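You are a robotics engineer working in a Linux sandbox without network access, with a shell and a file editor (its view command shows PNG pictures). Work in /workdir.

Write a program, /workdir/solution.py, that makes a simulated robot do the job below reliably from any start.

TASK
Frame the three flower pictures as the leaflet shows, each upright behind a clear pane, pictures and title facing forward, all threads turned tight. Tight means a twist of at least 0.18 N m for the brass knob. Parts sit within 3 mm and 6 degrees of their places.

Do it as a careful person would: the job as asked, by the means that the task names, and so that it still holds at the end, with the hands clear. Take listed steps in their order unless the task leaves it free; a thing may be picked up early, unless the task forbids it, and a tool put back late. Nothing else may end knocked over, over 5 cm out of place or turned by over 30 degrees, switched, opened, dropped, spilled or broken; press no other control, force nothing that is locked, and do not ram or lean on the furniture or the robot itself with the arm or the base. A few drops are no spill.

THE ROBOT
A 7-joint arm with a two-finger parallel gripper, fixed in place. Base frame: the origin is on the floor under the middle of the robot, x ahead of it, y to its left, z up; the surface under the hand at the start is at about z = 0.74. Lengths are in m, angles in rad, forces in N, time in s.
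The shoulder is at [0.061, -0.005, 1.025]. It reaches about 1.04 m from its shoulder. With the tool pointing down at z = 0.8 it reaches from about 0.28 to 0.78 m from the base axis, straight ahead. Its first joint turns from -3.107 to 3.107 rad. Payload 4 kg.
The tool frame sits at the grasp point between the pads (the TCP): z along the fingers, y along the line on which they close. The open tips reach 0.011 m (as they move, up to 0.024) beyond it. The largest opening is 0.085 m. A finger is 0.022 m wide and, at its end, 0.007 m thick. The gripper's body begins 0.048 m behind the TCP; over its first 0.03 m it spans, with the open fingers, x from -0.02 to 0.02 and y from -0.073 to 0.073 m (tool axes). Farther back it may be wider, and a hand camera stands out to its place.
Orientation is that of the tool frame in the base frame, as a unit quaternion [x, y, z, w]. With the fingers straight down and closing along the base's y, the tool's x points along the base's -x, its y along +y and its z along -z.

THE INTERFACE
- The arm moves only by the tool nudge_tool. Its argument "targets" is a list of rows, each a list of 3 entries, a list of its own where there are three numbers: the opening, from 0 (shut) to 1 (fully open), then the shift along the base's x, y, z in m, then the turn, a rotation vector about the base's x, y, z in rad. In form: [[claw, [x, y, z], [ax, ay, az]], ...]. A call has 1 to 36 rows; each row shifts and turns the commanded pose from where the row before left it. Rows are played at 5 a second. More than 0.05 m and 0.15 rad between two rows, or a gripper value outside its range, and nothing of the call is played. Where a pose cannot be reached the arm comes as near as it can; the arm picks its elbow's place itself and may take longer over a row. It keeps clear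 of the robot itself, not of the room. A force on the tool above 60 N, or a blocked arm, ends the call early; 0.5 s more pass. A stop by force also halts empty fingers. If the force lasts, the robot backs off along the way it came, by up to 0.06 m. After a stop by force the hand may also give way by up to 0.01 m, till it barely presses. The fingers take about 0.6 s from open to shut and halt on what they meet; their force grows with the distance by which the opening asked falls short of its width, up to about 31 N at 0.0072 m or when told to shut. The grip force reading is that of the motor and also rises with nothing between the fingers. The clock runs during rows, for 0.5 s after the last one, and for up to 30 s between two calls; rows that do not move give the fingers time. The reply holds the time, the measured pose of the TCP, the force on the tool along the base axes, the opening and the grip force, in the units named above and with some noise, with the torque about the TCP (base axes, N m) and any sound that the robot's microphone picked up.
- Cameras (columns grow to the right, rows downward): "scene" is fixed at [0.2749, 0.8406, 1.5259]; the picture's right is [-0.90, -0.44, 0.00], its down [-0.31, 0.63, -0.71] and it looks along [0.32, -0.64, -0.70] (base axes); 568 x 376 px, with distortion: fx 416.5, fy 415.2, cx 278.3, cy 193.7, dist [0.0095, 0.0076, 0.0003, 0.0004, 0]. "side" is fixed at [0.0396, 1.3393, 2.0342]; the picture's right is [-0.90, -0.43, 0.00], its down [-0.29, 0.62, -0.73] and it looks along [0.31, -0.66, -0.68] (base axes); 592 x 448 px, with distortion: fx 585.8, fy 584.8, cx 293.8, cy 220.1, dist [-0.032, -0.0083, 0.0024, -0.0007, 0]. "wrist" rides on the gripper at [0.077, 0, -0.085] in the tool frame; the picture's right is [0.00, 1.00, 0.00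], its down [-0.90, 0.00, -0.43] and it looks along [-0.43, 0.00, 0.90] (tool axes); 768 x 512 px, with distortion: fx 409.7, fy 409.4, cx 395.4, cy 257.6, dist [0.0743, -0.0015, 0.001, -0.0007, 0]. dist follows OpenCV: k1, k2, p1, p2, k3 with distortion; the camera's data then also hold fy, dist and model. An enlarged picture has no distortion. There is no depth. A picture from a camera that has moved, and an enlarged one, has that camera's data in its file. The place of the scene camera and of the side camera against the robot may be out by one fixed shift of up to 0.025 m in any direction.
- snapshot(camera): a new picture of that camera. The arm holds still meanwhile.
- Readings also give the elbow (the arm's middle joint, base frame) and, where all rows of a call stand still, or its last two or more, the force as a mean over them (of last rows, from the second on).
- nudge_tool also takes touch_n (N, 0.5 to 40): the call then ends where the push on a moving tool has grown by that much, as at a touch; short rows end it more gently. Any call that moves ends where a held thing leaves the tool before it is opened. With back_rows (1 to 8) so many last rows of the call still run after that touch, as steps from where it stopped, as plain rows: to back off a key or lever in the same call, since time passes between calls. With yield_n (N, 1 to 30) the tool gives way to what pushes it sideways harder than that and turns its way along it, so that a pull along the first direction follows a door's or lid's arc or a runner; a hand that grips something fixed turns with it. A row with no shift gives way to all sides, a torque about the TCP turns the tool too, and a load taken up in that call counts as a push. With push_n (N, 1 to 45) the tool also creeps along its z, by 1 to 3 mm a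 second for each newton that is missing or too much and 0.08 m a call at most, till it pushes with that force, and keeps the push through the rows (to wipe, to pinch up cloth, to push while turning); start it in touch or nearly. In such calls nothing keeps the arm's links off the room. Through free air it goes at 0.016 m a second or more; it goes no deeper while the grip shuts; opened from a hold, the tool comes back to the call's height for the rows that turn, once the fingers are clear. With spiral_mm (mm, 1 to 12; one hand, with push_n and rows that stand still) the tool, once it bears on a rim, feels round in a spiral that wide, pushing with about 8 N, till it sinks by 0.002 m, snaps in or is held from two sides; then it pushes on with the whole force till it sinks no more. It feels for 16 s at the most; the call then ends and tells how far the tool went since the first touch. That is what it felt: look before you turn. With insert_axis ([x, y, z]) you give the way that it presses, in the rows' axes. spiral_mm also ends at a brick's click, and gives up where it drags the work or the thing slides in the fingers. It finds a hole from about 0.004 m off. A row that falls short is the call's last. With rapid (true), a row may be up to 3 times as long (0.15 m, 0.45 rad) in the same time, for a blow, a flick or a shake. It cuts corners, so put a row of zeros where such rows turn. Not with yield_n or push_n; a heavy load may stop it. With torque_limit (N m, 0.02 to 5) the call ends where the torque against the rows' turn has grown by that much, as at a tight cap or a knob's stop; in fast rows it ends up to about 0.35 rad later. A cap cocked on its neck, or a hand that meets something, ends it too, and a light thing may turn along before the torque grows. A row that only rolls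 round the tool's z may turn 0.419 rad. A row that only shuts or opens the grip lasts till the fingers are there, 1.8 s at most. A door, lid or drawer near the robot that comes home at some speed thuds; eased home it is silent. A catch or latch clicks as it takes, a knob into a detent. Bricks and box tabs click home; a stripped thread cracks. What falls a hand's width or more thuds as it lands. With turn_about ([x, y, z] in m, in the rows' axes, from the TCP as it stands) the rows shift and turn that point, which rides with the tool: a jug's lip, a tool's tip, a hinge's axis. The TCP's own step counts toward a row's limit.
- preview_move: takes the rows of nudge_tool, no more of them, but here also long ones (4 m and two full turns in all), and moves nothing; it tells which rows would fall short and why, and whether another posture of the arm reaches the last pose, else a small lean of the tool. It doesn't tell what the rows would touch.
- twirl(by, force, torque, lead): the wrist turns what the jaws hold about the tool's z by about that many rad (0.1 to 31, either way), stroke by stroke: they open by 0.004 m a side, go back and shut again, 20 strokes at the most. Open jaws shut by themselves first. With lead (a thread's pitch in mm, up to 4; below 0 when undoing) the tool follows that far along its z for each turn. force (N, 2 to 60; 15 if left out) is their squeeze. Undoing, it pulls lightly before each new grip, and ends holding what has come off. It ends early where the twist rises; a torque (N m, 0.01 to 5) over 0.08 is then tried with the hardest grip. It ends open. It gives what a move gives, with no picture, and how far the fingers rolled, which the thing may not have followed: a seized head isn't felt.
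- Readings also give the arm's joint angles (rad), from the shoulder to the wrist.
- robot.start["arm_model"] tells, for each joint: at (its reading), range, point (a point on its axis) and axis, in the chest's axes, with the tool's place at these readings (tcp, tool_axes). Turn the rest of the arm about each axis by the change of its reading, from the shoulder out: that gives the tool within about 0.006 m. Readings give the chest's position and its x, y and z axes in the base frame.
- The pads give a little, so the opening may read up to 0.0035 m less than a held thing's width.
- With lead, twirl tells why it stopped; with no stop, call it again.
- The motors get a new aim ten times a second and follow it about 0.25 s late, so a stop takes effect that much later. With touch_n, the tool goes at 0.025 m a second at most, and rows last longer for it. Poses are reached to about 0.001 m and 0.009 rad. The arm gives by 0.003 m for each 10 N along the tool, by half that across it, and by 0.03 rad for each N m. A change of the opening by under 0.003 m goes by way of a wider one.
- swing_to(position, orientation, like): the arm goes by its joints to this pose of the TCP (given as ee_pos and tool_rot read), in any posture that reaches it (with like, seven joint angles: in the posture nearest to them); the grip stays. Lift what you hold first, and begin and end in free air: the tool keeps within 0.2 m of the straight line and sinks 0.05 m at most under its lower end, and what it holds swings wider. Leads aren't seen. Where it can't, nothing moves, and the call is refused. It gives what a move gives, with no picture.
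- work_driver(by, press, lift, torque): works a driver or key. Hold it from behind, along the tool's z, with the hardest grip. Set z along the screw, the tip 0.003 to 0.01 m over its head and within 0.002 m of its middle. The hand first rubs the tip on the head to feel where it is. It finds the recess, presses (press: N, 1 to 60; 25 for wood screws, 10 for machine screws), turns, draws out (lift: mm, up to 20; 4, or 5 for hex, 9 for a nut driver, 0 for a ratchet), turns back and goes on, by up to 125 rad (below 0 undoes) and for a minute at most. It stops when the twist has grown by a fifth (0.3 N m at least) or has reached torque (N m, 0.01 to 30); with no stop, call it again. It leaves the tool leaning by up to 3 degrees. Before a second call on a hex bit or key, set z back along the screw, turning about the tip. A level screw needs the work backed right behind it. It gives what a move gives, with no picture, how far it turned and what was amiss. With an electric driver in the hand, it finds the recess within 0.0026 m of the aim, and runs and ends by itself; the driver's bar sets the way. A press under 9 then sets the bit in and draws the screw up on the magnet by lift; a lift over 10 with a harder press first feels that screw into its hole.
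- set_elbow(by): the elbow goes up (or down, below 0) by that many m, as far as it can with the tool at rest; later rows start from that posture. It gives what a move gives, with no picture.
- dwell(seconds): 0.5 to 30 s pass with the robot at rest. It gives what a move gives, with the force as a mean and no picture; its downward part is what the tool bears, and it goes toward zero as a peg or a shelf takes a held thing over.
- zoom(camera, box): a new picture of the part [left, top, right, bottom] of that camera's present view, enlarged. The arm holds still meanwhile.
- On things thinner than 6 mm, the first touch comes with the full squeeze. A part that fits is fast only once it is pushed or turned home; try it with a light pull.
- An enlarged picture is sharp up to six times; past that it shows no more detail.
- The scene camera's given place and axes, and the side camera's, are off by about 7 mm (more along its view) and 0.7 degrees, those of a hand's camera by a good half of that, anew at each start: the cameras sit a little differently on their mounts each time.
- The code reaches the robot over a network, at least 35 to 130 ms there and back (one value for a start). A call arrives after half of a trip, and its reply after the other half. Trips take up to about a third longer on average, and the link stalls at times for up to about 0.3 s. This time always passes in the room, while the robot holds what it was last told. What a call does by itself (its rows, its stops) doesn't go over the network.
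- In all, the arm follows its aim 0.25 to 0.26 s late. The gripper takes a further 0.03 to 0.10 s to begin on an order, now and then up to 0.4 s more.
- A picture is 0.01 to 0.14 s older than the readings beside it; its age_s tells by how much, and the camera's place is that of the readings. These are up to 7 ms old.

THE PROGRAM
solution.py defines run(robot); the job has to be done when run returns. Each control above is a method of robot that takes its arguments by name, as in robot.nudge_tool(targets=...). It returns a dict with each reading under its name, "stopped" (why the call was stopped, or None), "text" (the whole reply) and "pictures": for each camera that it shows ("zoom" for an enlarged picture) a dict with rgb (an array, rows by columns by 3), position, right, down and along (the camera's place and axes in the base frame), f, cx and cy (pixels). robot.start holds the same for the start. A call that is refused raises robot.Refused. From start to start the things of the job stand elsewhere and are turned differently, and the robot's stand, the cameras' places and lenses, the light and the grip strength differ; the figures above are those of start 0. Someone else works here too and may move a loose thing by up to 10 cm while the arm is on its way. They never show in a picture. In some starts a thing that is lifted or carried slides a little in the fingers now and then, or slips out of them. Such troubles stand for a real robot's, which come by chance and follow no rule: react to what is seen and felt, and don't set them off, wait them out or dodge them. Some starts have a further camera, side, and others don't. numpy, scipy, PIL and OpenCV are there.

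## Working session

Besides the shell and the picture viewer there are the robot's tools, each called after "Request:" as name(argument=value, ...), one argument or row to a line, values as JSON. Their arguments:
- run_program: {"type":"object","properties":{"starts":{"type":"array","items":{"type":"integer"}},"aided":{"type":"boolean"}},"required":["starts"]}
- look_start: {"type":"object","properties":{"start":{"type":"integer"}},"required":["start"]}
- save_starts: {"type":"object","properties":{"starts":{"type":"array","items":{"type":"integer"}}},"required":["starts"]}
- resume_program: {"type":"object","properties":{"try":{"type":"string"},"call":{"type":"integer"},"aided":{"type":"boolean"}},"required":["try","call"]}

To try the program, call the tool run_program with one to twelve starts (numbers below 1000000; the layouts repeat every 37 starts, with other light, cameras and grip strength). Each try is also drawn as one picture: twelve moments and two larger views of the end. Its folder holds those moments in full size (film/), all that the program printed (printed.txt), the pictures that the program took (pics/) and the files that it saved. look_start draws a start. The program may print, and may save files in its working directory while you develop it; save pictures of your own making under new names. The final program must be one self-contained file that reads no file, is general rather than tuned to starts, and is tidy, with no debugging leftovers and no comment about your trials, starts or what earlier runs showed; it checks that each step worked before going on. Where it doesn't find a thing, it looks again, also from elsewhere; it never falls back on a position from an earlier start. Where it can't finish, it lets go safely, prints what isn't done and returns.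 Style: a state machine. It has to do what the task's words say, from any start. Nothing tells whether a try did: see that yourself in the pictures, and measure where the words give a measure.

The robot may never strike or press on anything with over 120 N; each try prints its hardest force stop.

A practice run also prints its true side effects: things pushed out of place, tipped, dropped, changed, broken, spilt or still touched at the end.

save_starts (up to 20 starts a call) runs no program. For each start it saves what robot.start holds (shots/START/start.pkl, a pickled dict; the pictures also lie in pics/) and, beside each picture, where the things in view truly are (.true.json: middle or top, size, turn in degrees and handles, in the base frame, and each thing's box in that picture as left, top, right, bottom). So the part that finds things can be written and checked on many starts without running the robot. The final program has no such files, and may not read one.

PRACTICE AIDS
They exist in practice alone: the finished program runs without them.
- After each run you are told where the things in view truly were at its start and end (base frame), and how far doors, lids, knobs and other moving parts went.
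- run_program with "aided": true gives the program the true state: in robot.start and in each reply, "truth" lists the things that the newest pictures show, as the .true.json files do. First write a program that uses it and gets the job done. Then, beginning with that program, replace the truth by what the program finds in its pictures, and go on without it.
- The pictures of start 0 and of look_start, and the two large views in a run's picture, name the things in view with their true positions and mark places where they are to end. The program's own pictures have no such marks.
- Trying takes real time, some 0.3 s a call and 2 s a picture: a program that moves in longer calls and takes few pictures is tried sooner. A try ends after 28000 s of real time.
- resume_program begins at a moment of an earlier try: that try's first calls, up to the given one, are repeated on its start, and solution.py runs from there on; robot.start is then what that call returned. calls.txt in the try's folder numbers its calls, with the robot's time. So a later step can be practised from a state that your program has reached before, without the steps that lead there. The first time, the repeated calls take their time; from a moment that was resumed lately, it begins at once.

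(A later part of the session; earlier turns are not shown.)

View /workdir/pics/m.png

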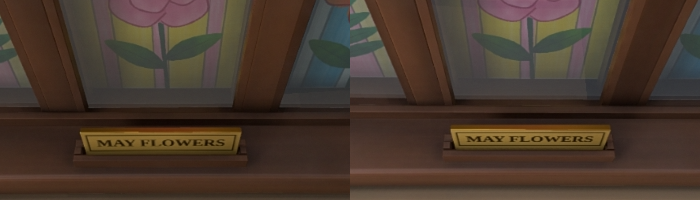

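Request:
run_program(
  starts=[1998,2012,2016,2018,2019,2022,2023,2024,2025,2026,2028,2029],
)

```text
start 1998: the program ran to its end; ended at 1040 s after 607 calls; force stops 0; side effects: none; picture: runs/038_start1998/film.png
truly, at the start (base frame, m): grooved post middle [0.512, 0.07, 0.766], turned -90.0 degrees; grooved post middle [0.512, 0.015, 0.766], turned -90.0 degrees; grooved post middle [0.512, -0.04, 0.766], turned -90.0 degrees; grooved post middle [0.512, -0.095, 0.766], turned -90.0 degrees; fern picture middle [0.595, 0.615, 0.808], turned -90.0 degrees; acrylic pane middle [0.625, -0.015, 0.808], turned -90.0 degrees; rose picture middle [0.485, 0.545, 0.808], turned -90.0 degrees; acrylic pane middle [0.68, -0.015, 0.808], turned -90.0 degrees; poppy picture middle [0.705, 0.535, 0.808], turned -90.0 degrees; acrylic pane middle [0.735, -0.015, 0.808], turned -90.0 degrees; top rail middle [0.56, 0.275, 0.759], turned -90.0 degrees; title plate middle [0.485, 0.375, 0.763], turned -90.0 degrees; brass knob middle [0.423, 0.187, 0.755], turned -68.0 degrees; brass knob middle [0.784, 0.13, 0.755], turned -32.0 degrees
truly, at the end (base frame, m): grooved post middle [0.665, 0.419, 0.829], turned -91.0 degrees; grooved post middle [0.665, 0.131, 0.829], turned -90.0 degrees; grooved post middle [0.665, 0.227, 0.829], turned -92.0 degrees; grooved post middle [0.666, 0.324, 0.829], turned -90.0 degrees; fern picture middle [0.672, 0.371, 0.828], turned -90.0 degrees; acrylic pane middle [0.658, 0.179, 0.828], turned -90.0 degrees; rose picture middle [0.672, 0.275, 0.828], turned -90.0 degrees; acrylic pane middle [0.659, 0.371, 0.828], turned -90.0 degrees; poppy picture middle [0.672, 0.178, 0.828], turned -90.0 degrees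; acrylic pane middle [0.659, 0.276, 0.828], turned -90.0 degrees; top rail middle [0.666, 0.275, 0.893], turned -90.0 degrees; title plate middle [0.627, 0.274, 0.783], turned -90.0 degrees; brass knob middle [0.666, 0.419, 0.915], turned -76.0 degrees; brass knob middle [0.665, 0.131, 0.915], turned -30.0 degrees; frame foot middle [0.657, 0.275, 0.831], turned -90.0 degrees; framing board middle [0.605, 0.275, 0.753], turned -90.0 degrees
Setback: the arm was stopped in row 10: the held thing left the tool; the commanded pose is now the measured one.
The frame is built.

start 2012: the program ran to its end; ended at 1108 s after 624 calls; force stops 0; side effects: none; picture: runs/038_start2012/film.png
truly, at the start (base frame, m): grooved post middle [0.462, 0.02, 0.766], turned -90.0 degrees; grooved post middle [0.462, -0.035, 0.766], turned -90.0 degrees; grooved post middle [0.462, -0.09, 0.766], turned -90.0 degrees; grooved post middle [0.462, -0.145, 0.766], turned -90.0 degrees; fern picture middle [0.545, 0.565, 0.808], turned -90.0 degrees; acrylic pane middle [0.575, -0.065, 0.808], turned -90.0 degrees; rose picture middle [0.435, 0.495, 0.808], turned -90.0 degrees; acrylic pane middle [0.63, -0.065, 0.808], turned -90.0 degrees; poppy picture middle [0.655, 0.485, 0.808], turned -90.0 degrees; acrylic pane middle [0.685, -0.065, 0.808], turned -90.0 degrees; top rail middle [0.498, 0.277, 0.759], turned -84.0 degrees; title plate middle [0.435, 0.325, 0.763], turned -90.0 degrees; brass knob middle [0.434, 0.422, 0.767], turned -84.0 degrees; brass knob middle [0.7, 0.168, 0.767], turned -124.0 degrees; framing board middle [0.555, 0.225, 0.753], turned -90.0 degrees; frame foot middle [0.607, 0.225, 0.831], turned -90.0 degrees
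truly, at the end (base frame, m): grooved post middle [0.614, 0.369, 0.829], turned -90.0 degrees; grooved post middle [0.614, 0.273, 0.829], turned -90.0 degrees; grooved post middle [0.614, 0.081, 0.829], turned -91.0 degrees; grooved post middle [0.614, 0.177, 0.829], turned -89.0 degrees; fern picture middle [0.621, 0.322, 0.828], turned -90.0 degrees; acrylic pane middle [0.607, 0.129, 0.828], turned -90.0 degrees; rose picture middle [0.621, 0.226, 0.828], turned -90.0 degrees; acrylic pane middle [0.608, 0.321, 0.828], turned -90.0 degrees; poppy picture middle [0.621, 0.129, 0.828], turned -91.0 degrees; acrylic pane middle [0.607, 0.225, 0.828], turned -90.0 degrees; top rail middle [0.614, 0.225, 0.893], turned -90.0 degrees; title plate middle [0.576, 0.225, 0.783], turned -91.0 degrees; brass knob middle [0.615, 0.369, 0.915], turned 163.0 degrees; brass knob middle [0.614, 0.081, 0.915], turned -85.0 degrees; frame foot middle [0.606, 0.225, 0.831], turned -90.0 degrees; framing board middle [0.555, 0.225, 0.753], turned -90.0 degrees
The frame is built.

start 2016: the program ran to its end; ended at 1618 s after 756 calls; force stops 0; side effects: none; picture: runs/038_start2016/film.png
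truly, at the start (base frame, m): grooved post middle [0.412, 0.02, 0.766], turned -90.0 degrees; grooved post middle [0.412, -0.035, 0.766], turned -90.0 degrees; grooved post middle [0.412, -0.09, 0.766], turned -90.0 degrees; grooved post middle [0.412, -0.145, 0.766], turned -90.0 degrees; fern picture middle [0.495, 0.565, 0.808], turned -90.0 degrees; acrylic pane middle [0.525, -0.065, 0.808], turned -90.0 degrees; rose picture middle [0.385, 0.495, 0.808], turned -90.0 degrees; acrylic pane middle [0.58, -0.065, 0.808], turned -90.0 degrees; poppy picture middle [0.605, 0.485, 0.808], turned -90.0 degrees; acrylic pane middle [0.635, -0.065, 0.808], turned -90.0 degrees; top rail middle [0.443, 0.38, 0.759], turned -94.0 degrees; title plate middle [0.385, 0.325, 0.763], turned -90.0 degrees; brass knob middle [0.441, 0.177, 0.767], turned -48.0 degrees; brass knob middle [0.652, 0.009, 0.767], turned 30.0 degrees; frame foot middle [0.557, 0.225, 0.831], turned -90.0 degrees; framing board middle [0.505, 0.225, 0.753], turned -90.0 degrees
truly, at the end (base frame, m): grooved post middle [0.565, 0.369, 0.829], turned -90.0 degrees; grooved post middle [0.689, -0.039, 0.751], turned 172.0 degrees; grooved post middle [0.565, 0.177, 0.829], turned -90.0 degrees; grooved post middle [0.565, 0.273, 0.829], turned -90.0 degrees; fern picture middle [0.495, 0.565, 0.808], turned -90.0 degrees; acrylic pane middle [0.525, -0.065, 0.808], turned -90.0 degrees; rose picture middle [0.385, 0.495, 0.808], turned -90.0 degrees; acrylic pane middle [0.58, -0.065, 0.808], turned -90.0 degrees; poppy picture middle [0.605, 0.485, 0.808], turned -90.0 degrees; acrylic pane middle [0.635, -0.065, 0.808], turned -90.0 degrees; top rail middle [0.443, 0.38, 0.759], turned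 -94.0 degrees; title plate middle [0.385, 0.325, 0.763], turned -90.0 degrees; brass knob middle [0.441, 0.177, 0.767], turned -48.0 degrees; brass knob middle [0.652, 0.009, 0.767], turned 30.0 degrees; framing leaflet middle [0.805, 0.225, 0.873], turned -89.0 degrees; frame foot middle [0.557, 0.225, 0.831], turned -90.0 degrees
Setback: the arm was stopped in row 35: the held thing left the tool; the commanded pose is now the measured one.
Stopped: not found: post. Not done: post, fern picture, rose picture, poppy picture, pane, pane, pane, top rail, knob, knob, title plate.

start 2018: the program ran to its end; ended at 1105 s after 662 calls; force stops 0; side effects: none; picture: runs/038_start2018/film.png
truly, at the start (base frame, m): grooved post middle [0.412, 0.12, 0.766], turned -90.0 degrees; grooved post middle [0.412, 0.065, 0.766], turned -90.0 degrees; grooved post middle [0.412, 0.01, 0.766], turned -90.0 degrees; grooved post middle [0.412, -0.045, 0.766], turned -90.0 degrees; fern picture middle [0.495, 0.665, 0.808], turned -90.0 degrees; acrylic pane middle [0.525, 0.035, 0.808], turned -90.0 degrees; rose picture middle [0.385, 0.595, 0.808], turned -90.0 degrees; acrylic pane middle [0.58, 0.035, 0.808], turned -90.0 degrees; poppy picture middle [0.605, 0.585, 0.808], turned -90.0 degrees; acrylic pane middle [0.635, 0.035, 0.808], turned -90.0 degrees; top rail middle [0.46, 0.325, 0.759], turned -90.0 degrees; title plate middle [0.385, 0.425, 0.763], turned -90.0 degrees; brass knob middle [0.317, 0.381, 0.755], turned 55.0 degrees; brass knob middle [0.572, 0.125, 0.767], turned -149.0 degrees; framing board middle [0.505, 0.325, 0.753], turned -90.0 degrees; frame foot middle [0.557, 0.325, 0.831], turned -90.0 degrees
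truly, at the end (base frame, m): grooved post middle [0.565, 0.372, 0.829], turned -88.0 degrees; grooved post middle [0.564, 0.18, 0.829], turned -90.0 degrees; grooved post middle [0.565, 0.277, 0.829], turned -90.0 degrees; grooved post middle [0.565, 0.469, 0.829], turned -89.0 degrees; fern picture middle [0.572, 0.421, 0.828], turned -90.0 degrees; acrylic pane middle [0.559, 0.421, 0.828], turned -91.0 degrees; rose picture middle [0.572, 0.325, 0.828], turned -90.0 degrees; acrylic pane middle [0.558, 0.229, 0.828], turned -90.0 degrees; poppy picture middle [0.571, 0.228, 0.828], turned -90.0 degrees; acrylic pane middle [0.558, 0.325, 0.828], turned -90.0 degrees; top rail middle [0.565, 0.326, 0.893], turned -90.0 degrees; title plate middle [0.527, 0.325, 0.783], turned -90.0 degrees; brass knob middle [0.565, 0.469, 0.915], turned 10.0 degrees; brass knob middle [0.564, 0.181, 0.915], turned -24.0 degrees; frame foot middle [0.557, 0.325, 0.831], turned -90.0 degrees; framing board middle [0.505, 0.325, 0.753], turned -90.0 degrees
Setback: the post is not where it was.
Setback: the post slipped out of the fingers.
The frame is built.

start 2019: the program ran to its end; ended at 1127 s after 682 calls; force stops 0; side effects: none; picture: runs/038_start2019/film.png
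truly, at the start (base frame, m): grooved post middle [0.512, 0.07, 0.766], turned -90.0 degrees; grooved post middle [0.512, 0.015, 0.766], turned -90.0 degrees; grooved post middle [0.512, -0.04, 0.766], turned -90.0 degrees; grooved post middle [0.512, -0.095, 0.766], turned -90.0 degrees; fern picture middle [0.595, 0.615, 0.808], turned -90.0 degrees; acrylic pane middle [0.625, -0.015, 0.808], turned -90.0 degrees; rose picture middle [0.485, 0.545, 0.808], turned -90.0 degrees; acrylic pane middle [0.68, -0.015, 0.808], turned -90.0 degrees; poppy picture middle [0.705, 0.535, 0.808], turned -90.0 degrees; acrylic pane middle [0.735, -0.015, 0.808], turned -90.0 degrees; top rail middle [0.56, 0.275, 0.759], turned -90.0 degrees; title plate middle [0.485, 0.375, 0.763], turned -90.0 degrees; brass knob middle [0.517, 0.113, 0.767], turned -3.0 degrees; brass knob middle [0.41, -0.065, 0.755], turned -39.0 degrees
truly, at the end (base frame, m): grooved post middle [0.665, 0.42, 0.829], turned -90.0 degrees; grooved post middle [0.664, 0.323, 0.829], turned -90.0 degrees; grooved post middle [0.663, 0.228, 0.829], turned -91.0 degrees; grooved post middle [0.662, 0.132, 0.829], turned 89.0 degrees; fern picture middle [0.671, 0.372, 0.828], turned -91.0 degrees; acrylic pane middle [0.659, 0.372, 0.828], turned -91.0 degrees; rose picture middle [0.67, 0.276, 0.828], turned -90.0 degrees; acrylic pane middle [0.656, 0.18, 0.828], turned -91.0 degrees; poppy picture middle [0.669, 0.179, 0.828], turned -91.0 degrees; acrylic pane middle [0.657, 0.276, 0.828], turned -90.0 degrees; top rail middle [0.663, 0.275, 0.893], turned -91.0 degrees; title plate middle [0.626, 0.276, 0.783], turned -91.0 degrees; brass knob middle [0.662, 0.131, 0.915], turned -111.0 degrees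; brass knob middle [0.665, 0.419, 0.915], turned -92.0 degrees; frame foot middle [0.656, 0.276, 0.831], turned -91.0 degrees; framing board middle [0.605, 0.275, 0.753], turned -90.0 degrees
Setback: the fingers missed the post.
The frame is built.

start 2022: the program ran to its end; ended at 1062 s after 590 calls; force stops 0; side effects: none; picture: runs/038_start2022/film.png
truly, at the start (base frame, m): grooved post middle [0.362, 0.02, 0.766], turned -90.0 degrees; grooved post middle [0.362, -0.035, 0.766], turned -90.0 degrees; grooved post middle [0.362, -0.09, 0.766], turned -90.0 degrees; grooved post middle [0.362, -0.145, 0.766], turned -90.0 degrees; fern picture middle [0.445, 0.565, 0.808], turned -90.0 degrees; acrylic pane middle [0.475, -0.065, 0.808], turned -90.0 degrees; rose picture middle [0.335, 0.495, 0.808], turned -90.0 degrees; acrylic pane middle [0.53, -0.065, 0.808], turned -90.0 degrees; poppy picture middle [0.555, 0.485, 0.808], turned -90.0 degrees; acrylic pane middle [0.585, -0.065, 0.808], turned -90.0 degrees; top rail middle [0.41, 0.225, 0.759], turned -90.0 degrees; title plate middle [0.335, 0.325, 0.763], turned -90.0 degrees; brass knob middle [0.293, 0.488, 0.767], turned -119.0 degrees; brass knob middle [0.343, 0.073, 0.767], turned 100.0 degrees; frame foot middle [0.507, 0.225, 0.831], turned -90.0 degrees; framing board middle [0.455, 0.225, 0.753], turned -90.0 degrees
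truly, at the end (base frame, m): grooved post middle [0.514, 0.37, 0.829], turned -91.0 degrees; grooved post middle [0.514, 0.177, 0.829], turned 88.0 degrees; grooved post middle [0.514, 0.081, 0.829], turned 90.0 degrees; grooved post middle [0.514, 0.274, 0.829], turned -90.0 degrees; fern picture middle [0.521, 0.322, 0.828], turned -90.0 degrees; acrylic pane middle [0.507, 0.321, 0.828], turned -90.0 degrees; rose picture middle [0.521, 0.225, 0.828], turned -90.0 degrees; acrylic pane middle [0.507, 0.129, 0.828], turned -90.0 degrees; poppy picture middle [0.521, 0.129, 0.828], turned -90.0 degrees; acrylic pane middle [0.508, 0.225, 0.828], turned -90.0 degrees; top rail middle [0.515, 0.225, 0.893], turned -90.0 degrees; title plate middle [0.477, 0.226, 0.783], turned -90.0 degrees; brass knob middle [0.514, 0.369, 0.915], turned -163.0 degrees; brass knob middle [0.514, 0.081, 0.915], turned -37.0 degrees; frame foot middle [0.506, 0.225, 0.831], turned -90.0 degrees; framing board middle [0.455, 0.225, 0.753], turned -90.0 degrees
The frame is built.

start 2023: the program ran to its end; ended at 1102 s after 669 calls; force stops 0; side effects: none; picture: runs/038_start2023/film.png
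truly, at the start (base frame, m): grooved post middle [0.462, 0.12, 0.766], turned -90.0 degrees; grooved post middle [0.462, 0.065, 0.766], turned -90.0 degrees; grooved post middle [0.462, 0.01, 0.766], turned -90.0 degrees; grooved post middle [0.462, -0.045, 0.766], turned -90.0 degrees; fern picture middle [0.545, 0.665, 0.808], turned -90.0 degrees; acrylic pane middle [0.575, 0.035, 0.808], turned -90.0 degrees; rose picture middle [0.435, 0.595, 0.808], turned -90.0 degrees; acrylic pane middle [0.63, 0.035, 0.808], turned -90.0 degrees; poppy picture middle [0.655, 0.585, 0.808], turned -90.0 degrees; acrylic pane middle [0.685, 0.035, 0.808], turned -90.0 degrees; top rail middle [0.51, 0.325, 0.759], turned -90.0 degrees; title plate middle [0.435, 0.425, 0.763], turned -90.0 degrees; brass knob middle [0.386, 0.183, 0.767], turned 65.0 degrees; brass knob middle [0.393, 0.28, 0.767], turned -180.0 degrees; framing board middle [0.555, 0.325, 0.753], turned -90.0 degrees; frame foot middle [0.607, 0.325, 0.831], turned -90.0 degrees
truly, at the end (base frame, m): grooved post middle [0.616, 0.47, 0.829], turned -91.0 degrees; grooved post middle [0.615, 0.277, 0.829], turned -89.0 degrees; grooved post middle [0.615, 0.181, 0.829], turned 91.0 degrees; grooved post middle [0.615, 0.373, 0.829], turned -92.0 degrees; fern picture middle [0.622, 0.422, 0.828], turned -90.0 degrees; acrylic pane middle [0.609, 0.326, 0.828], turned -90.0 degrees; rose picture middle [0.621, 0.325, 0.828], turned -90.0 degrees; acrylic pane middle [0.609, 0.422, 0.828], turned -90.0 degrees; poppy picture middle [0.621, 0.229, 0.828], turned -90.0 degrees; acrylic pane middle [0.609, 0.229, 0.828], turned -90.0 degrees; top rail middle [0.615, 0.325, 0.893], turned -90.0 degrees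; title plate middle [0.577, 0.326, 0.783], turned -90.0 degrees; brass knob middle [0.615, 0.469, 0.915], turned 80.0 degrees; brass knob middle [0.615, 0.181, 0.915], turned 133.0 degrees; frame foot middle [0.607, 0.325, 0.831], turned -90.0 degrees; framing board middle [0.555, 0.325, 0.753], turned -90.0 degrees
Setback: the rose picture is not where it was put.
Setback: the top rail slipped out of the fingers.
The frame is built.

start 2024: the program ran to its end; ended at 1267 s after 814 calls; force stops 0; side effects: none; picture: runs/038_start2024/film.png
truly, at the start (base frame, m): grooved post middle [0.512, 0.02, 0.766], turned -90.0 degrees; grooved post middle [0.512, -0.035, 0.766], turned -90.0 degrees; grooved post middle [0.512, -0.09, 0.766], turned -90.0 degrees; grooved post middle [0.512, -0.145, 0.766], turned -90.0 degrees; fern picture middle [0.595, 0.565, 0.808], turned -90.0 degrees; acrylic pane middle [0.625, -0.065, 0.808], turned -90.0 degrees; rose picture middle [0.485, 0.495, 0.808], turned -90.0 degrees; acrylic pane middle [0.68, -0.065, 0.808], turned -90.0 degrees; poppy picture middle [0.705, 0.485, 0.808], turned -90.0 degrees; acrylic pane middle [0.735, -0.065, 0.808], turned -90.0 degrees; top rail middle [0.56, 0.225, 0.759], turned -90.0 degrees; title plate middle [0.485, 0.325, 0.763], turned -90.0 degrees; brass knob middle [0.418, 0.031, 0.755], turned 64.0 degrees; brass knob middle [0.748, 0.164, 0.767], turned -4.0 degrees; framing board middle [0.605, 0.225, 0.753], turned -90.0 degrees; frame foot middle [0.657, 0.225, 0.831], turned -90.0 degrees
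truly, at the end (base frame, m): grooved post middle [0.666, 0.369, 0.829], turned -88.0 degrees; grooved post middle [0.666, 0.273, 0.829], turned -92.0 degrees; grooved post middle [0.665, 0.081, 0.829], turned -91.0 degrees; grooved post middle [0.666, 0.177, 0.829], turned -90.0 degrees; fern picture middle [0.673, 0.321, 0.828], turned -90.0 degrees; acrylic pane middle [0.659, 0.225, 0.828], turned -90.0 degrees; rose picture middle [0.672, 0.225, 0.828], turned -90.0 degrees; acrylic pane middle [0.66, 0.321, 0.828], turned -90.0 degrees; poppy picture middle [0.672, 0.129, 0.828], turned -90.0 degrees; acrylic pane middle [0.659, 0.128, 0.828], turned -90.0 degrees; top rail middle [0.666, 0.224, 0.893], turned -90.0 degrees; title plate middle [0.627, 0.225, 0.783], turned -90.0 degrees; brass knob middle [0.665, 0.081, 0.915], turned 14.0 degrees; brass knob middle [0.666, 0.369, 0.915], turned 73.0 degrees; frame foot middle [0.658, 0.225, 0.831], turned -90.0 degrees; framing board middle [0.605, 0.225, 0.753], turned -90.0 degrees
The frame is built.

start 2025: the program ran to its end; ended at 1177 s after 687 calls; force stops 0; side effects: none; picture: runs/038_start2025/film.png
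truly, at the start (base frame, m): grooved post middle [0.412, 0.02, 0.766], turned -90.0 degrees; grooved post middle [0.412, -0.035, 0.766], turned -90.0 degrees; grooved post middle [0.412, -0.09, 0.766], turned -90.0 degrees; grooved post middle [0.412, -0.145, 0.766], turned -90.0 degrees; fern picture middle [0.495, 0.565, 0.808], turned -90.0 degrees; acrylic pane middle [0.525, -0.065, 0.808], turned -90.0 degrees; rose picture middle [0.385, 0.495, 0.808], turned -90.0 degrees; acrylic pane middle [0.58, -0.065, 0.808], turned -90.0 degrees; poppy picture middle [0.605, 0.485, 0.808], turned -90.0 degrees; acrylic pane middle [0.635, -0.065, 0.808], turned -90.0 degrees; top rail middle [0.46, 0.225, 0.759], turned -90.0 degrees; title plate middle [0.385, 0.325, 0.763], turned -90.0 degrees; brass knob middle [0.339, 0.207, 0.767], turned 58.0 degrees; brass knob middle [0.532, -0.176, 0.767], turned 104.0 degrees; frame foot middle [0.557, 0.225, 0.831], turned -90.0 degrees; framing board middle [0.505, 0.225, 0.753], turned -90.0 degrees
truly, at the end (base frame, m): grooved post middle [0.564, 0.37, 0.829], turned -89.0 degrees; grooved post middle [0.565, 0.177, 0.829], turned 92.0 degrees; grooved post middle [0.565, 0.081, 0.829], turned -90.0 degrees; grooved post middle [0.565, 0.274, 0.829], turned -91.0 degrees; fern picture middle [0.571, 0.322, 0.828], turned -90.0 degrees; acrylic pane middle [0.558, 0.322, 0.828], turned -90.0 degrees; rose picture middle [0.571, 0.226, 0.828], turned -90.0 degrees; acrylic pane middle [0.558, 0.129, 0.828], turned -90.0 degrees; poppy picture middle [0.572, 0.129, 0.828], turned -90.0 degrees; acrylic pane middle [0.558, 0.226, 0.828], turned -90.0 degrees; top rail middle [0.565, 0.227, 0.893], turned -90.0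 degrees; title plate middle [0.526, 0.227, 0.783], turned -90.0 degrees; brass knob middle [0.564, 0.37, 0.915], turned 110.0 degrees; brass knob middle [0.565, 0.082, 0.915], turned 108.0 degrees; frame foot middle [0.557, 0.226, 0.831], turned -90.0 degrees; framing board middle [0.505, 0.225, 0.753], turned -90.0 degrees
Setback: the post is not where it was put.
Setback: the arm was stopped in row 14: the held thing left the tool; the commanded pose is now the measured one.
Setback: the arm was stopped in row 20: the held thing left the tool; the commanded pose is now the measured one.
The frame is built.

start 2026: the program ran to its end; ended at 1360 s after 799 calls; force stops 0; side effects: none; picture: runs/038_start2026/film.png
truly, at the start (base frame, m): grooved post middle [0.412, 0.02, 0.766], turned -90.0 degrees; grooved post middle [0.412, -0.035, 0.766], turned -90.0 degrees; grooved post middle [0.412, -0.09, 0.766], turned -90.0 degrees; grooved post middle [0.412, -0.145, 0.766], turned -90.0 degrees; fern picture middle [0.495, 0.565, 0.808], turned -90.0 degrees; acrylic pane middle [0.525, -0.065, 0.808], turned -90.0 degrees; rose picture middle [0.385, 0.495, 0.808], turned -90.0 degrees; acrylic pane middle [0.58, -0.065, 0.808], turned -90.0 degrees; poppy picture middle [0.605, 0.485, 0.808], turned -90.0 degrees; acrylic pane middle [0.635, -0.065, 0.808], turned -90.0 degrees; top rail middle [0.46, 0.225, 0.759], turned -90.0 degrees; title plate middle [0.385, 0.325, 0.763], turned -90.0 degrees; brass knob middle [0.417, 0.42, 0.767], turned 108.0 degrees; brass knob middle [0.719, 0.05, 0.755], turned -146.0 degrees
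truly, at the end (base frame, m): grooved post middle [0.565, 0.37, 0.829], turned -90.0 degrees; grooved post middle [0.565, 0.081, 0.829], turned -91.0 degrees; grooved post middle [0.565, 0.178, 0.829], turned 90.0 degrees; grooved post middle [0.566, 0.274, 0.829], turned -88.0 degrees; fern picture middle [0.572, 0.322, 0.828], turned -90.0 degrees; acrylic pane middle [0.559, 0.226, 0.828], turned -90.0 degrees; rose picture middle [0.572, 0.226, 0.828], turned -90.0 degrees; acrylic pane middle [0.559, 0.322, 0.828], turned -90.0 degrees; poppy picture middle [0.572, 0.13, 0.828], turned -90.0 degrees; acrylic pane middle [0.559, 0.129, 0.828], turned -90.0 degrees; top rail middle [0.565, 0.226, 0.893], turned -90.0 degrees; title plate middle [0.527, 0.225, 0.783], turned -90.0 degrees; brass knob middle [0.566, 0.37, 0.915], turned 57.0 degrees; brass knob middle [0.566, 0.082, 0.915], turned 80.0 degrees; frame foot middle [0.558, 0.226, 0.831], turned -90.0 degrees; framing board middle [0.505, 0.225, 0.753], turned -90.0 degrees
Setback: the post slipped out of the fingers.
Setback: the post slipped out of the fingers.
Setback: the post slipped out of the fingers.
Setback: the arm was stopped in row 13: the held thing left the tool; the commanded pose is now the measured one.
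The frame is built.

start 2028: the program ran to its end; ended at 1357 s after 814 calls; force stops 0; side effects: none; picture: runs/038_start2028/film.png
truly, at the start (base frame, m): grooved post middle [0.412, 0.07, 0.766], turned -90.0 degrees; grooved post middle [0.412, 0.015, 0.766], turned -90.0 degrees; grooved post middle [0.412, -0.04, 0.766], turned -90.0 degrees; grooved post middle [0.412, -0.095, 0.766], turned -90.0 degrees; fern picture middle [0.495, 0.615, 0.808], turned -90.0 degrees; acrylic pane middle [0.525, -0.015, 0.808], turned -90.0 degrees; rose picture middle [0.385, 0.545, 0.808], turned -90.0 degrees; acrylic pane middle [0.58, -0.015, 0.808], turned -90.0 degrees; poppy picture middle [0.605, 0.535, 0.808], turned -90.0 degrees; acrylic pane middle [0.635, -0.015, 0.808], turned -90.0 degrees; top rail middle [0.46, 0.275, 0.759], turned -90.0 degrees; title plate middle [0.385, 0.375, 0.763], turned -90.0 degrees; brass knob middle [0.317, 0.325, 0.755], turned 146.0 degrees; brass knob middle [0.314, 0.397, 0.755], turned -61.0 degrees; frame foot middle [0.557, 0.275, 0.831], turned -90.0 degrees; framing board middle [0.505, 0.275, 0.753], turned -90.0 degrees
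truly, at the end (base frame, m): grooved post middle [0.565, 0.42, 0.829], turned -90.0 degrees; grooved post middle [0.565, 0.324, 0.829], turned -90.0 degrees; grooved post middle [0.564, 0.132, 0.829], turned -90.0 degrees; grooved post middle [0.565, 0.228, 0.829], turned -89.0 degrees; fern picture middle [0.571, 0.372, 0.828], turned -90.0 degrees; acrylic pane middle [0.558, 0.275, 0.828], turned -90.0 degrees; rose picture middle [0.571, 0.276, 0.828], turned -90.0 degrees; acrylic pane middle [0.559, 0.371, 0.828], turned -90.0 degrees; poppy picture middle [0.571, 0.18, 0.828], turned -90.0 degrees; acrylic pane middle [0.558, 0.18, 0.828], turned -90.0 degrees; top rail middle [0.565, 0.275, 0.893], turned -90.0 degrees; title plate middle [0.527, 0.276, 0.783], turned -91.0 degrees; brass knob middle [0.564, 0.132, 0.915], turned 145.0 degrees; brass knob middle [0.566, 0.42, 0.915], turned -137.0 degrees; frame foot middle [0.557, 0.276, 0.831], turned -90.0 degrees; framing board middle [0.505, 0.275, 0.753], turned -90.0 degrees
Setback: the post is not where it was put.
Setback: the knob has slid too far in the fingers.
Setback: the knob does not go in.
Setback: the knob is not where it was put.
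The frame is built.

start 2029: the program ran to its end; ended at 1198 s after 717 calls; force stops 0; side effects: none; picture: runs/038_start2029/film.png
truly, at the start (base frame, m): grooved post middle [0.412, 0.02, 0.766], turned -90.0 degrees; grooved post middle [0.412, -0.035, 0.766], turned -90.0 degrees; grooved post middle [0.412, -0.09, 0.766], turned -90.0 degrees; grooved post middle [0.412, -0.145, 0.766], turned -90.0 degrees; fern picture middle [0.495, 0.565, 0.808], turned -90.0 degrees; acrylic pane middle [0.525, -0.065, 0.808], turned -90.0 degrees; rose picture middle [0.385, 0.495, 0.808], turned -90.0 degrees; acrylic pane middle [0.58, -0.065, 0.808], turned -90.0 degrees; poppy picture middle [0.605, 0.485, 0.808], turned -90.0 degrees; acrylic pane middle [0.635, -0.065, 0.808], turned -90.0 degrees; top rail middle [0.46, 0.225, 0.759], turned -90.0 degrees; title plate middle [0.385, 0.325, 0.763], turned -90.0 degrees; brass knob middle [0.324, 0.022, 0.755], turned -28.0 degrees; brass knob middle [0.579, 0.013, 0.767], turned 145.0 degrees; framing board middle [0.505, 0.225, 0.753], turned -90.0 degrees; frame foot middle [0.557, 0.225, 0.831], turned -90.0 degrees
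truly, at the end (base frame, m): grooved post middle [0.565, 0.37, 0.829], turned -91.0 degrees; grooved post middle [0.564, 0.273, 0.829], turned -91.0 degrees; grooved post middle [0.561, 0.082, 0.829], turned -91.0 degrees; grooved post middle [0.562, 0.178, 0.829], turned 89.0 degrees; fern picture middle [0.571, 0.322, 0.828], turned -91.0 degrees; acrylic pane middle [0.555, 0.131, 0.828], turned -91.0 degrees; rose picture middle [0.569, 0.226, 0.828], turned -91.0 degrees; acrylic pane middle [0.558, 0.322, 0.828], turned -91.0 degrees; poppy picture middle [0.569, 0.129, 0.828], turned -91.0 degrees; acrylic pane middle [0.556, 0.226, 0.828], turned -91.0 degrees; top rail middle [0.563, 0.225, 0.893], turned -91.0 degrees; title plate middle [0.525, 0.227, 0.783], turned -91.0 degrees; brass knob middle [0.561, 0.082, 0.915], turned 10.0 degrees; brass knob middle [0.566, 0.37, 0.915], turned 122.0 degrees; frame foot middle [0.555, 0.226, 0.831], turned -91.0 degrees; framing board middle [0.505, 0.225, 0.753], turned -90.0 degrees
Setback: the post is not where it was put.
Setback: the knob is not where it was put.
The frame is built.
```

```bash
cd /workdir; cmp solution.py old/final_037.py && echo same; wc -l solution.py; ls runs | tail -15; ls runs/038_start2016; tail -40 runs/038_start2016/printed.txt
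```

```text
same
2661 solution.py
037_start1028
037_start47
037_start73
038_start1998
038_start2012
038_start2016
038_start2018
038_start2019
038_start2022
038_start2023
038_start2024
038_start2025
038_start2026
038_start2028
038_start2029
calls.txt
film
film.png
pics
printed.txt
solution.py
Setback: the arm was stopped in row 35: the held thing left the tool; the commanded pose is now the measured one.
Stopped: not found: post. Not done: post, fern picture, rose picture, poppy picture, pane, pane, pane, top rail, knob, knob, title plate.
```

```bash
cd /workdir; for d in runs/038_start*; do echo $d; ls $d/pics/*_wrist.png | tail -6 | xargs -n1 basename | tr '\n' ' '; echo; done; ls runs/038_start2018 runs/038_start2018/film
```

```text
runs/038_start1998
642_wrist.png 649_wrist.png 652_wrist.png 655_wrist.png 658_wrist.png 661_wrist.png 
runs/038_start2012
650_wrist.png 653_wrist.png 663_wrist.png 671_wrist.png 674_wrist.png 678_wrist.png 
runs/038_start2016
787_wrist.png 790_wrist.png 801_wrist.png 804_wrist.png 807_wrist.png 810_wrist.png 
runs/038_start2018
686_wrist.png 691_wrist.png 701_wrist.png 708_wrist.png 711_wrist.png 714_wrist.png 
runs/038_start2019
708_wrist.png 711_wrist.png 721_wrist.png 729_wrist.png 732_wrist.png 735_wrist.png 
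runs/038_start2022
620_wrist.png 628_wrist.png 631_wrist.png 635_wrist.png 640_wrist.png 643_wrist.png 
runs/038_start2023
695_wrist.png 699_wrist.png 709_wrist.png 716_wrist.png 719_wrist.png 722_wrist.png 
runs/038_start2024
841_wrist.png 847_wrist.png 857_wrist.png 863_wrist.png 866_wrist.png 869_wrist.png 
runs/038_start2025
714_wrist.png 717_wrist.png 728_wrist.png 736_wrist.png 739_wrist.png 742_wrist.png 
runs/038_start2026
831_wrist.png 836_wrist.png 847_wrist.png 854_wrist.png 857_wrist.png 860_wrist.png 
runs/038_start2028
851_wrist.png 858_wrist.png 861_wrist.png 864_wrist.png 868_wrist.png 871_wrist.png 
runs/038_start2029
745_wrist.png 755_wrist.png 757_wrist.png 765_wrist.png 768_wrist.png 771_wrist.png 
runs/038_start2018:
calls.txt
film
film.png
pics
printed.txt
solution.py

runs/038_start2018/film:
00_0s.png
01_44s.png
02_85s.png
03_144s.png
04_203s.png
05_282s.png
06_361s.png
07_500s.png
08_686s.png
09_890s.png
10_990s.png
11_1105s.png
```

```bash
cd /workdir; cat > /tmp/m38.py <<'E'
import glob,cv2,numpy as np
rows=[]
for d in sorted(glob.glob('runs/038_start*')):
    if d.endswith('2016'): continue
    ps=sorted(glob.glob(d+'/pics/*_wrist.png'),key=lambda p:int(p.split('/')[-1].split('_')[0]))
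    t=[]
    for p in (ps[-5],ps[-3]):
        im=cv2.imread(p); im=cv2.resize(im,(480,320))
        cv2.putText(im,d[-4:]+' '+p.split('/')[-1][:4],(5,18),0,0.6,(0,0,255),2)
        t.append(im)
    rows.append(np.hstack(t))
rows.append(np.zeros_like(rows[0]))
cv2.imwrite('/tmp/m38a.png',np.vstack([np.hstack(rows[i:i+2]) for i in (0,2,4)]))
cv2.imwrite('/tmp/m38b.png',np.vstack([np.hstack(rows[i:i+2]) for i in (6,8,10)]))
E
python /tmp/m38.py
```

```text
(no output)
```

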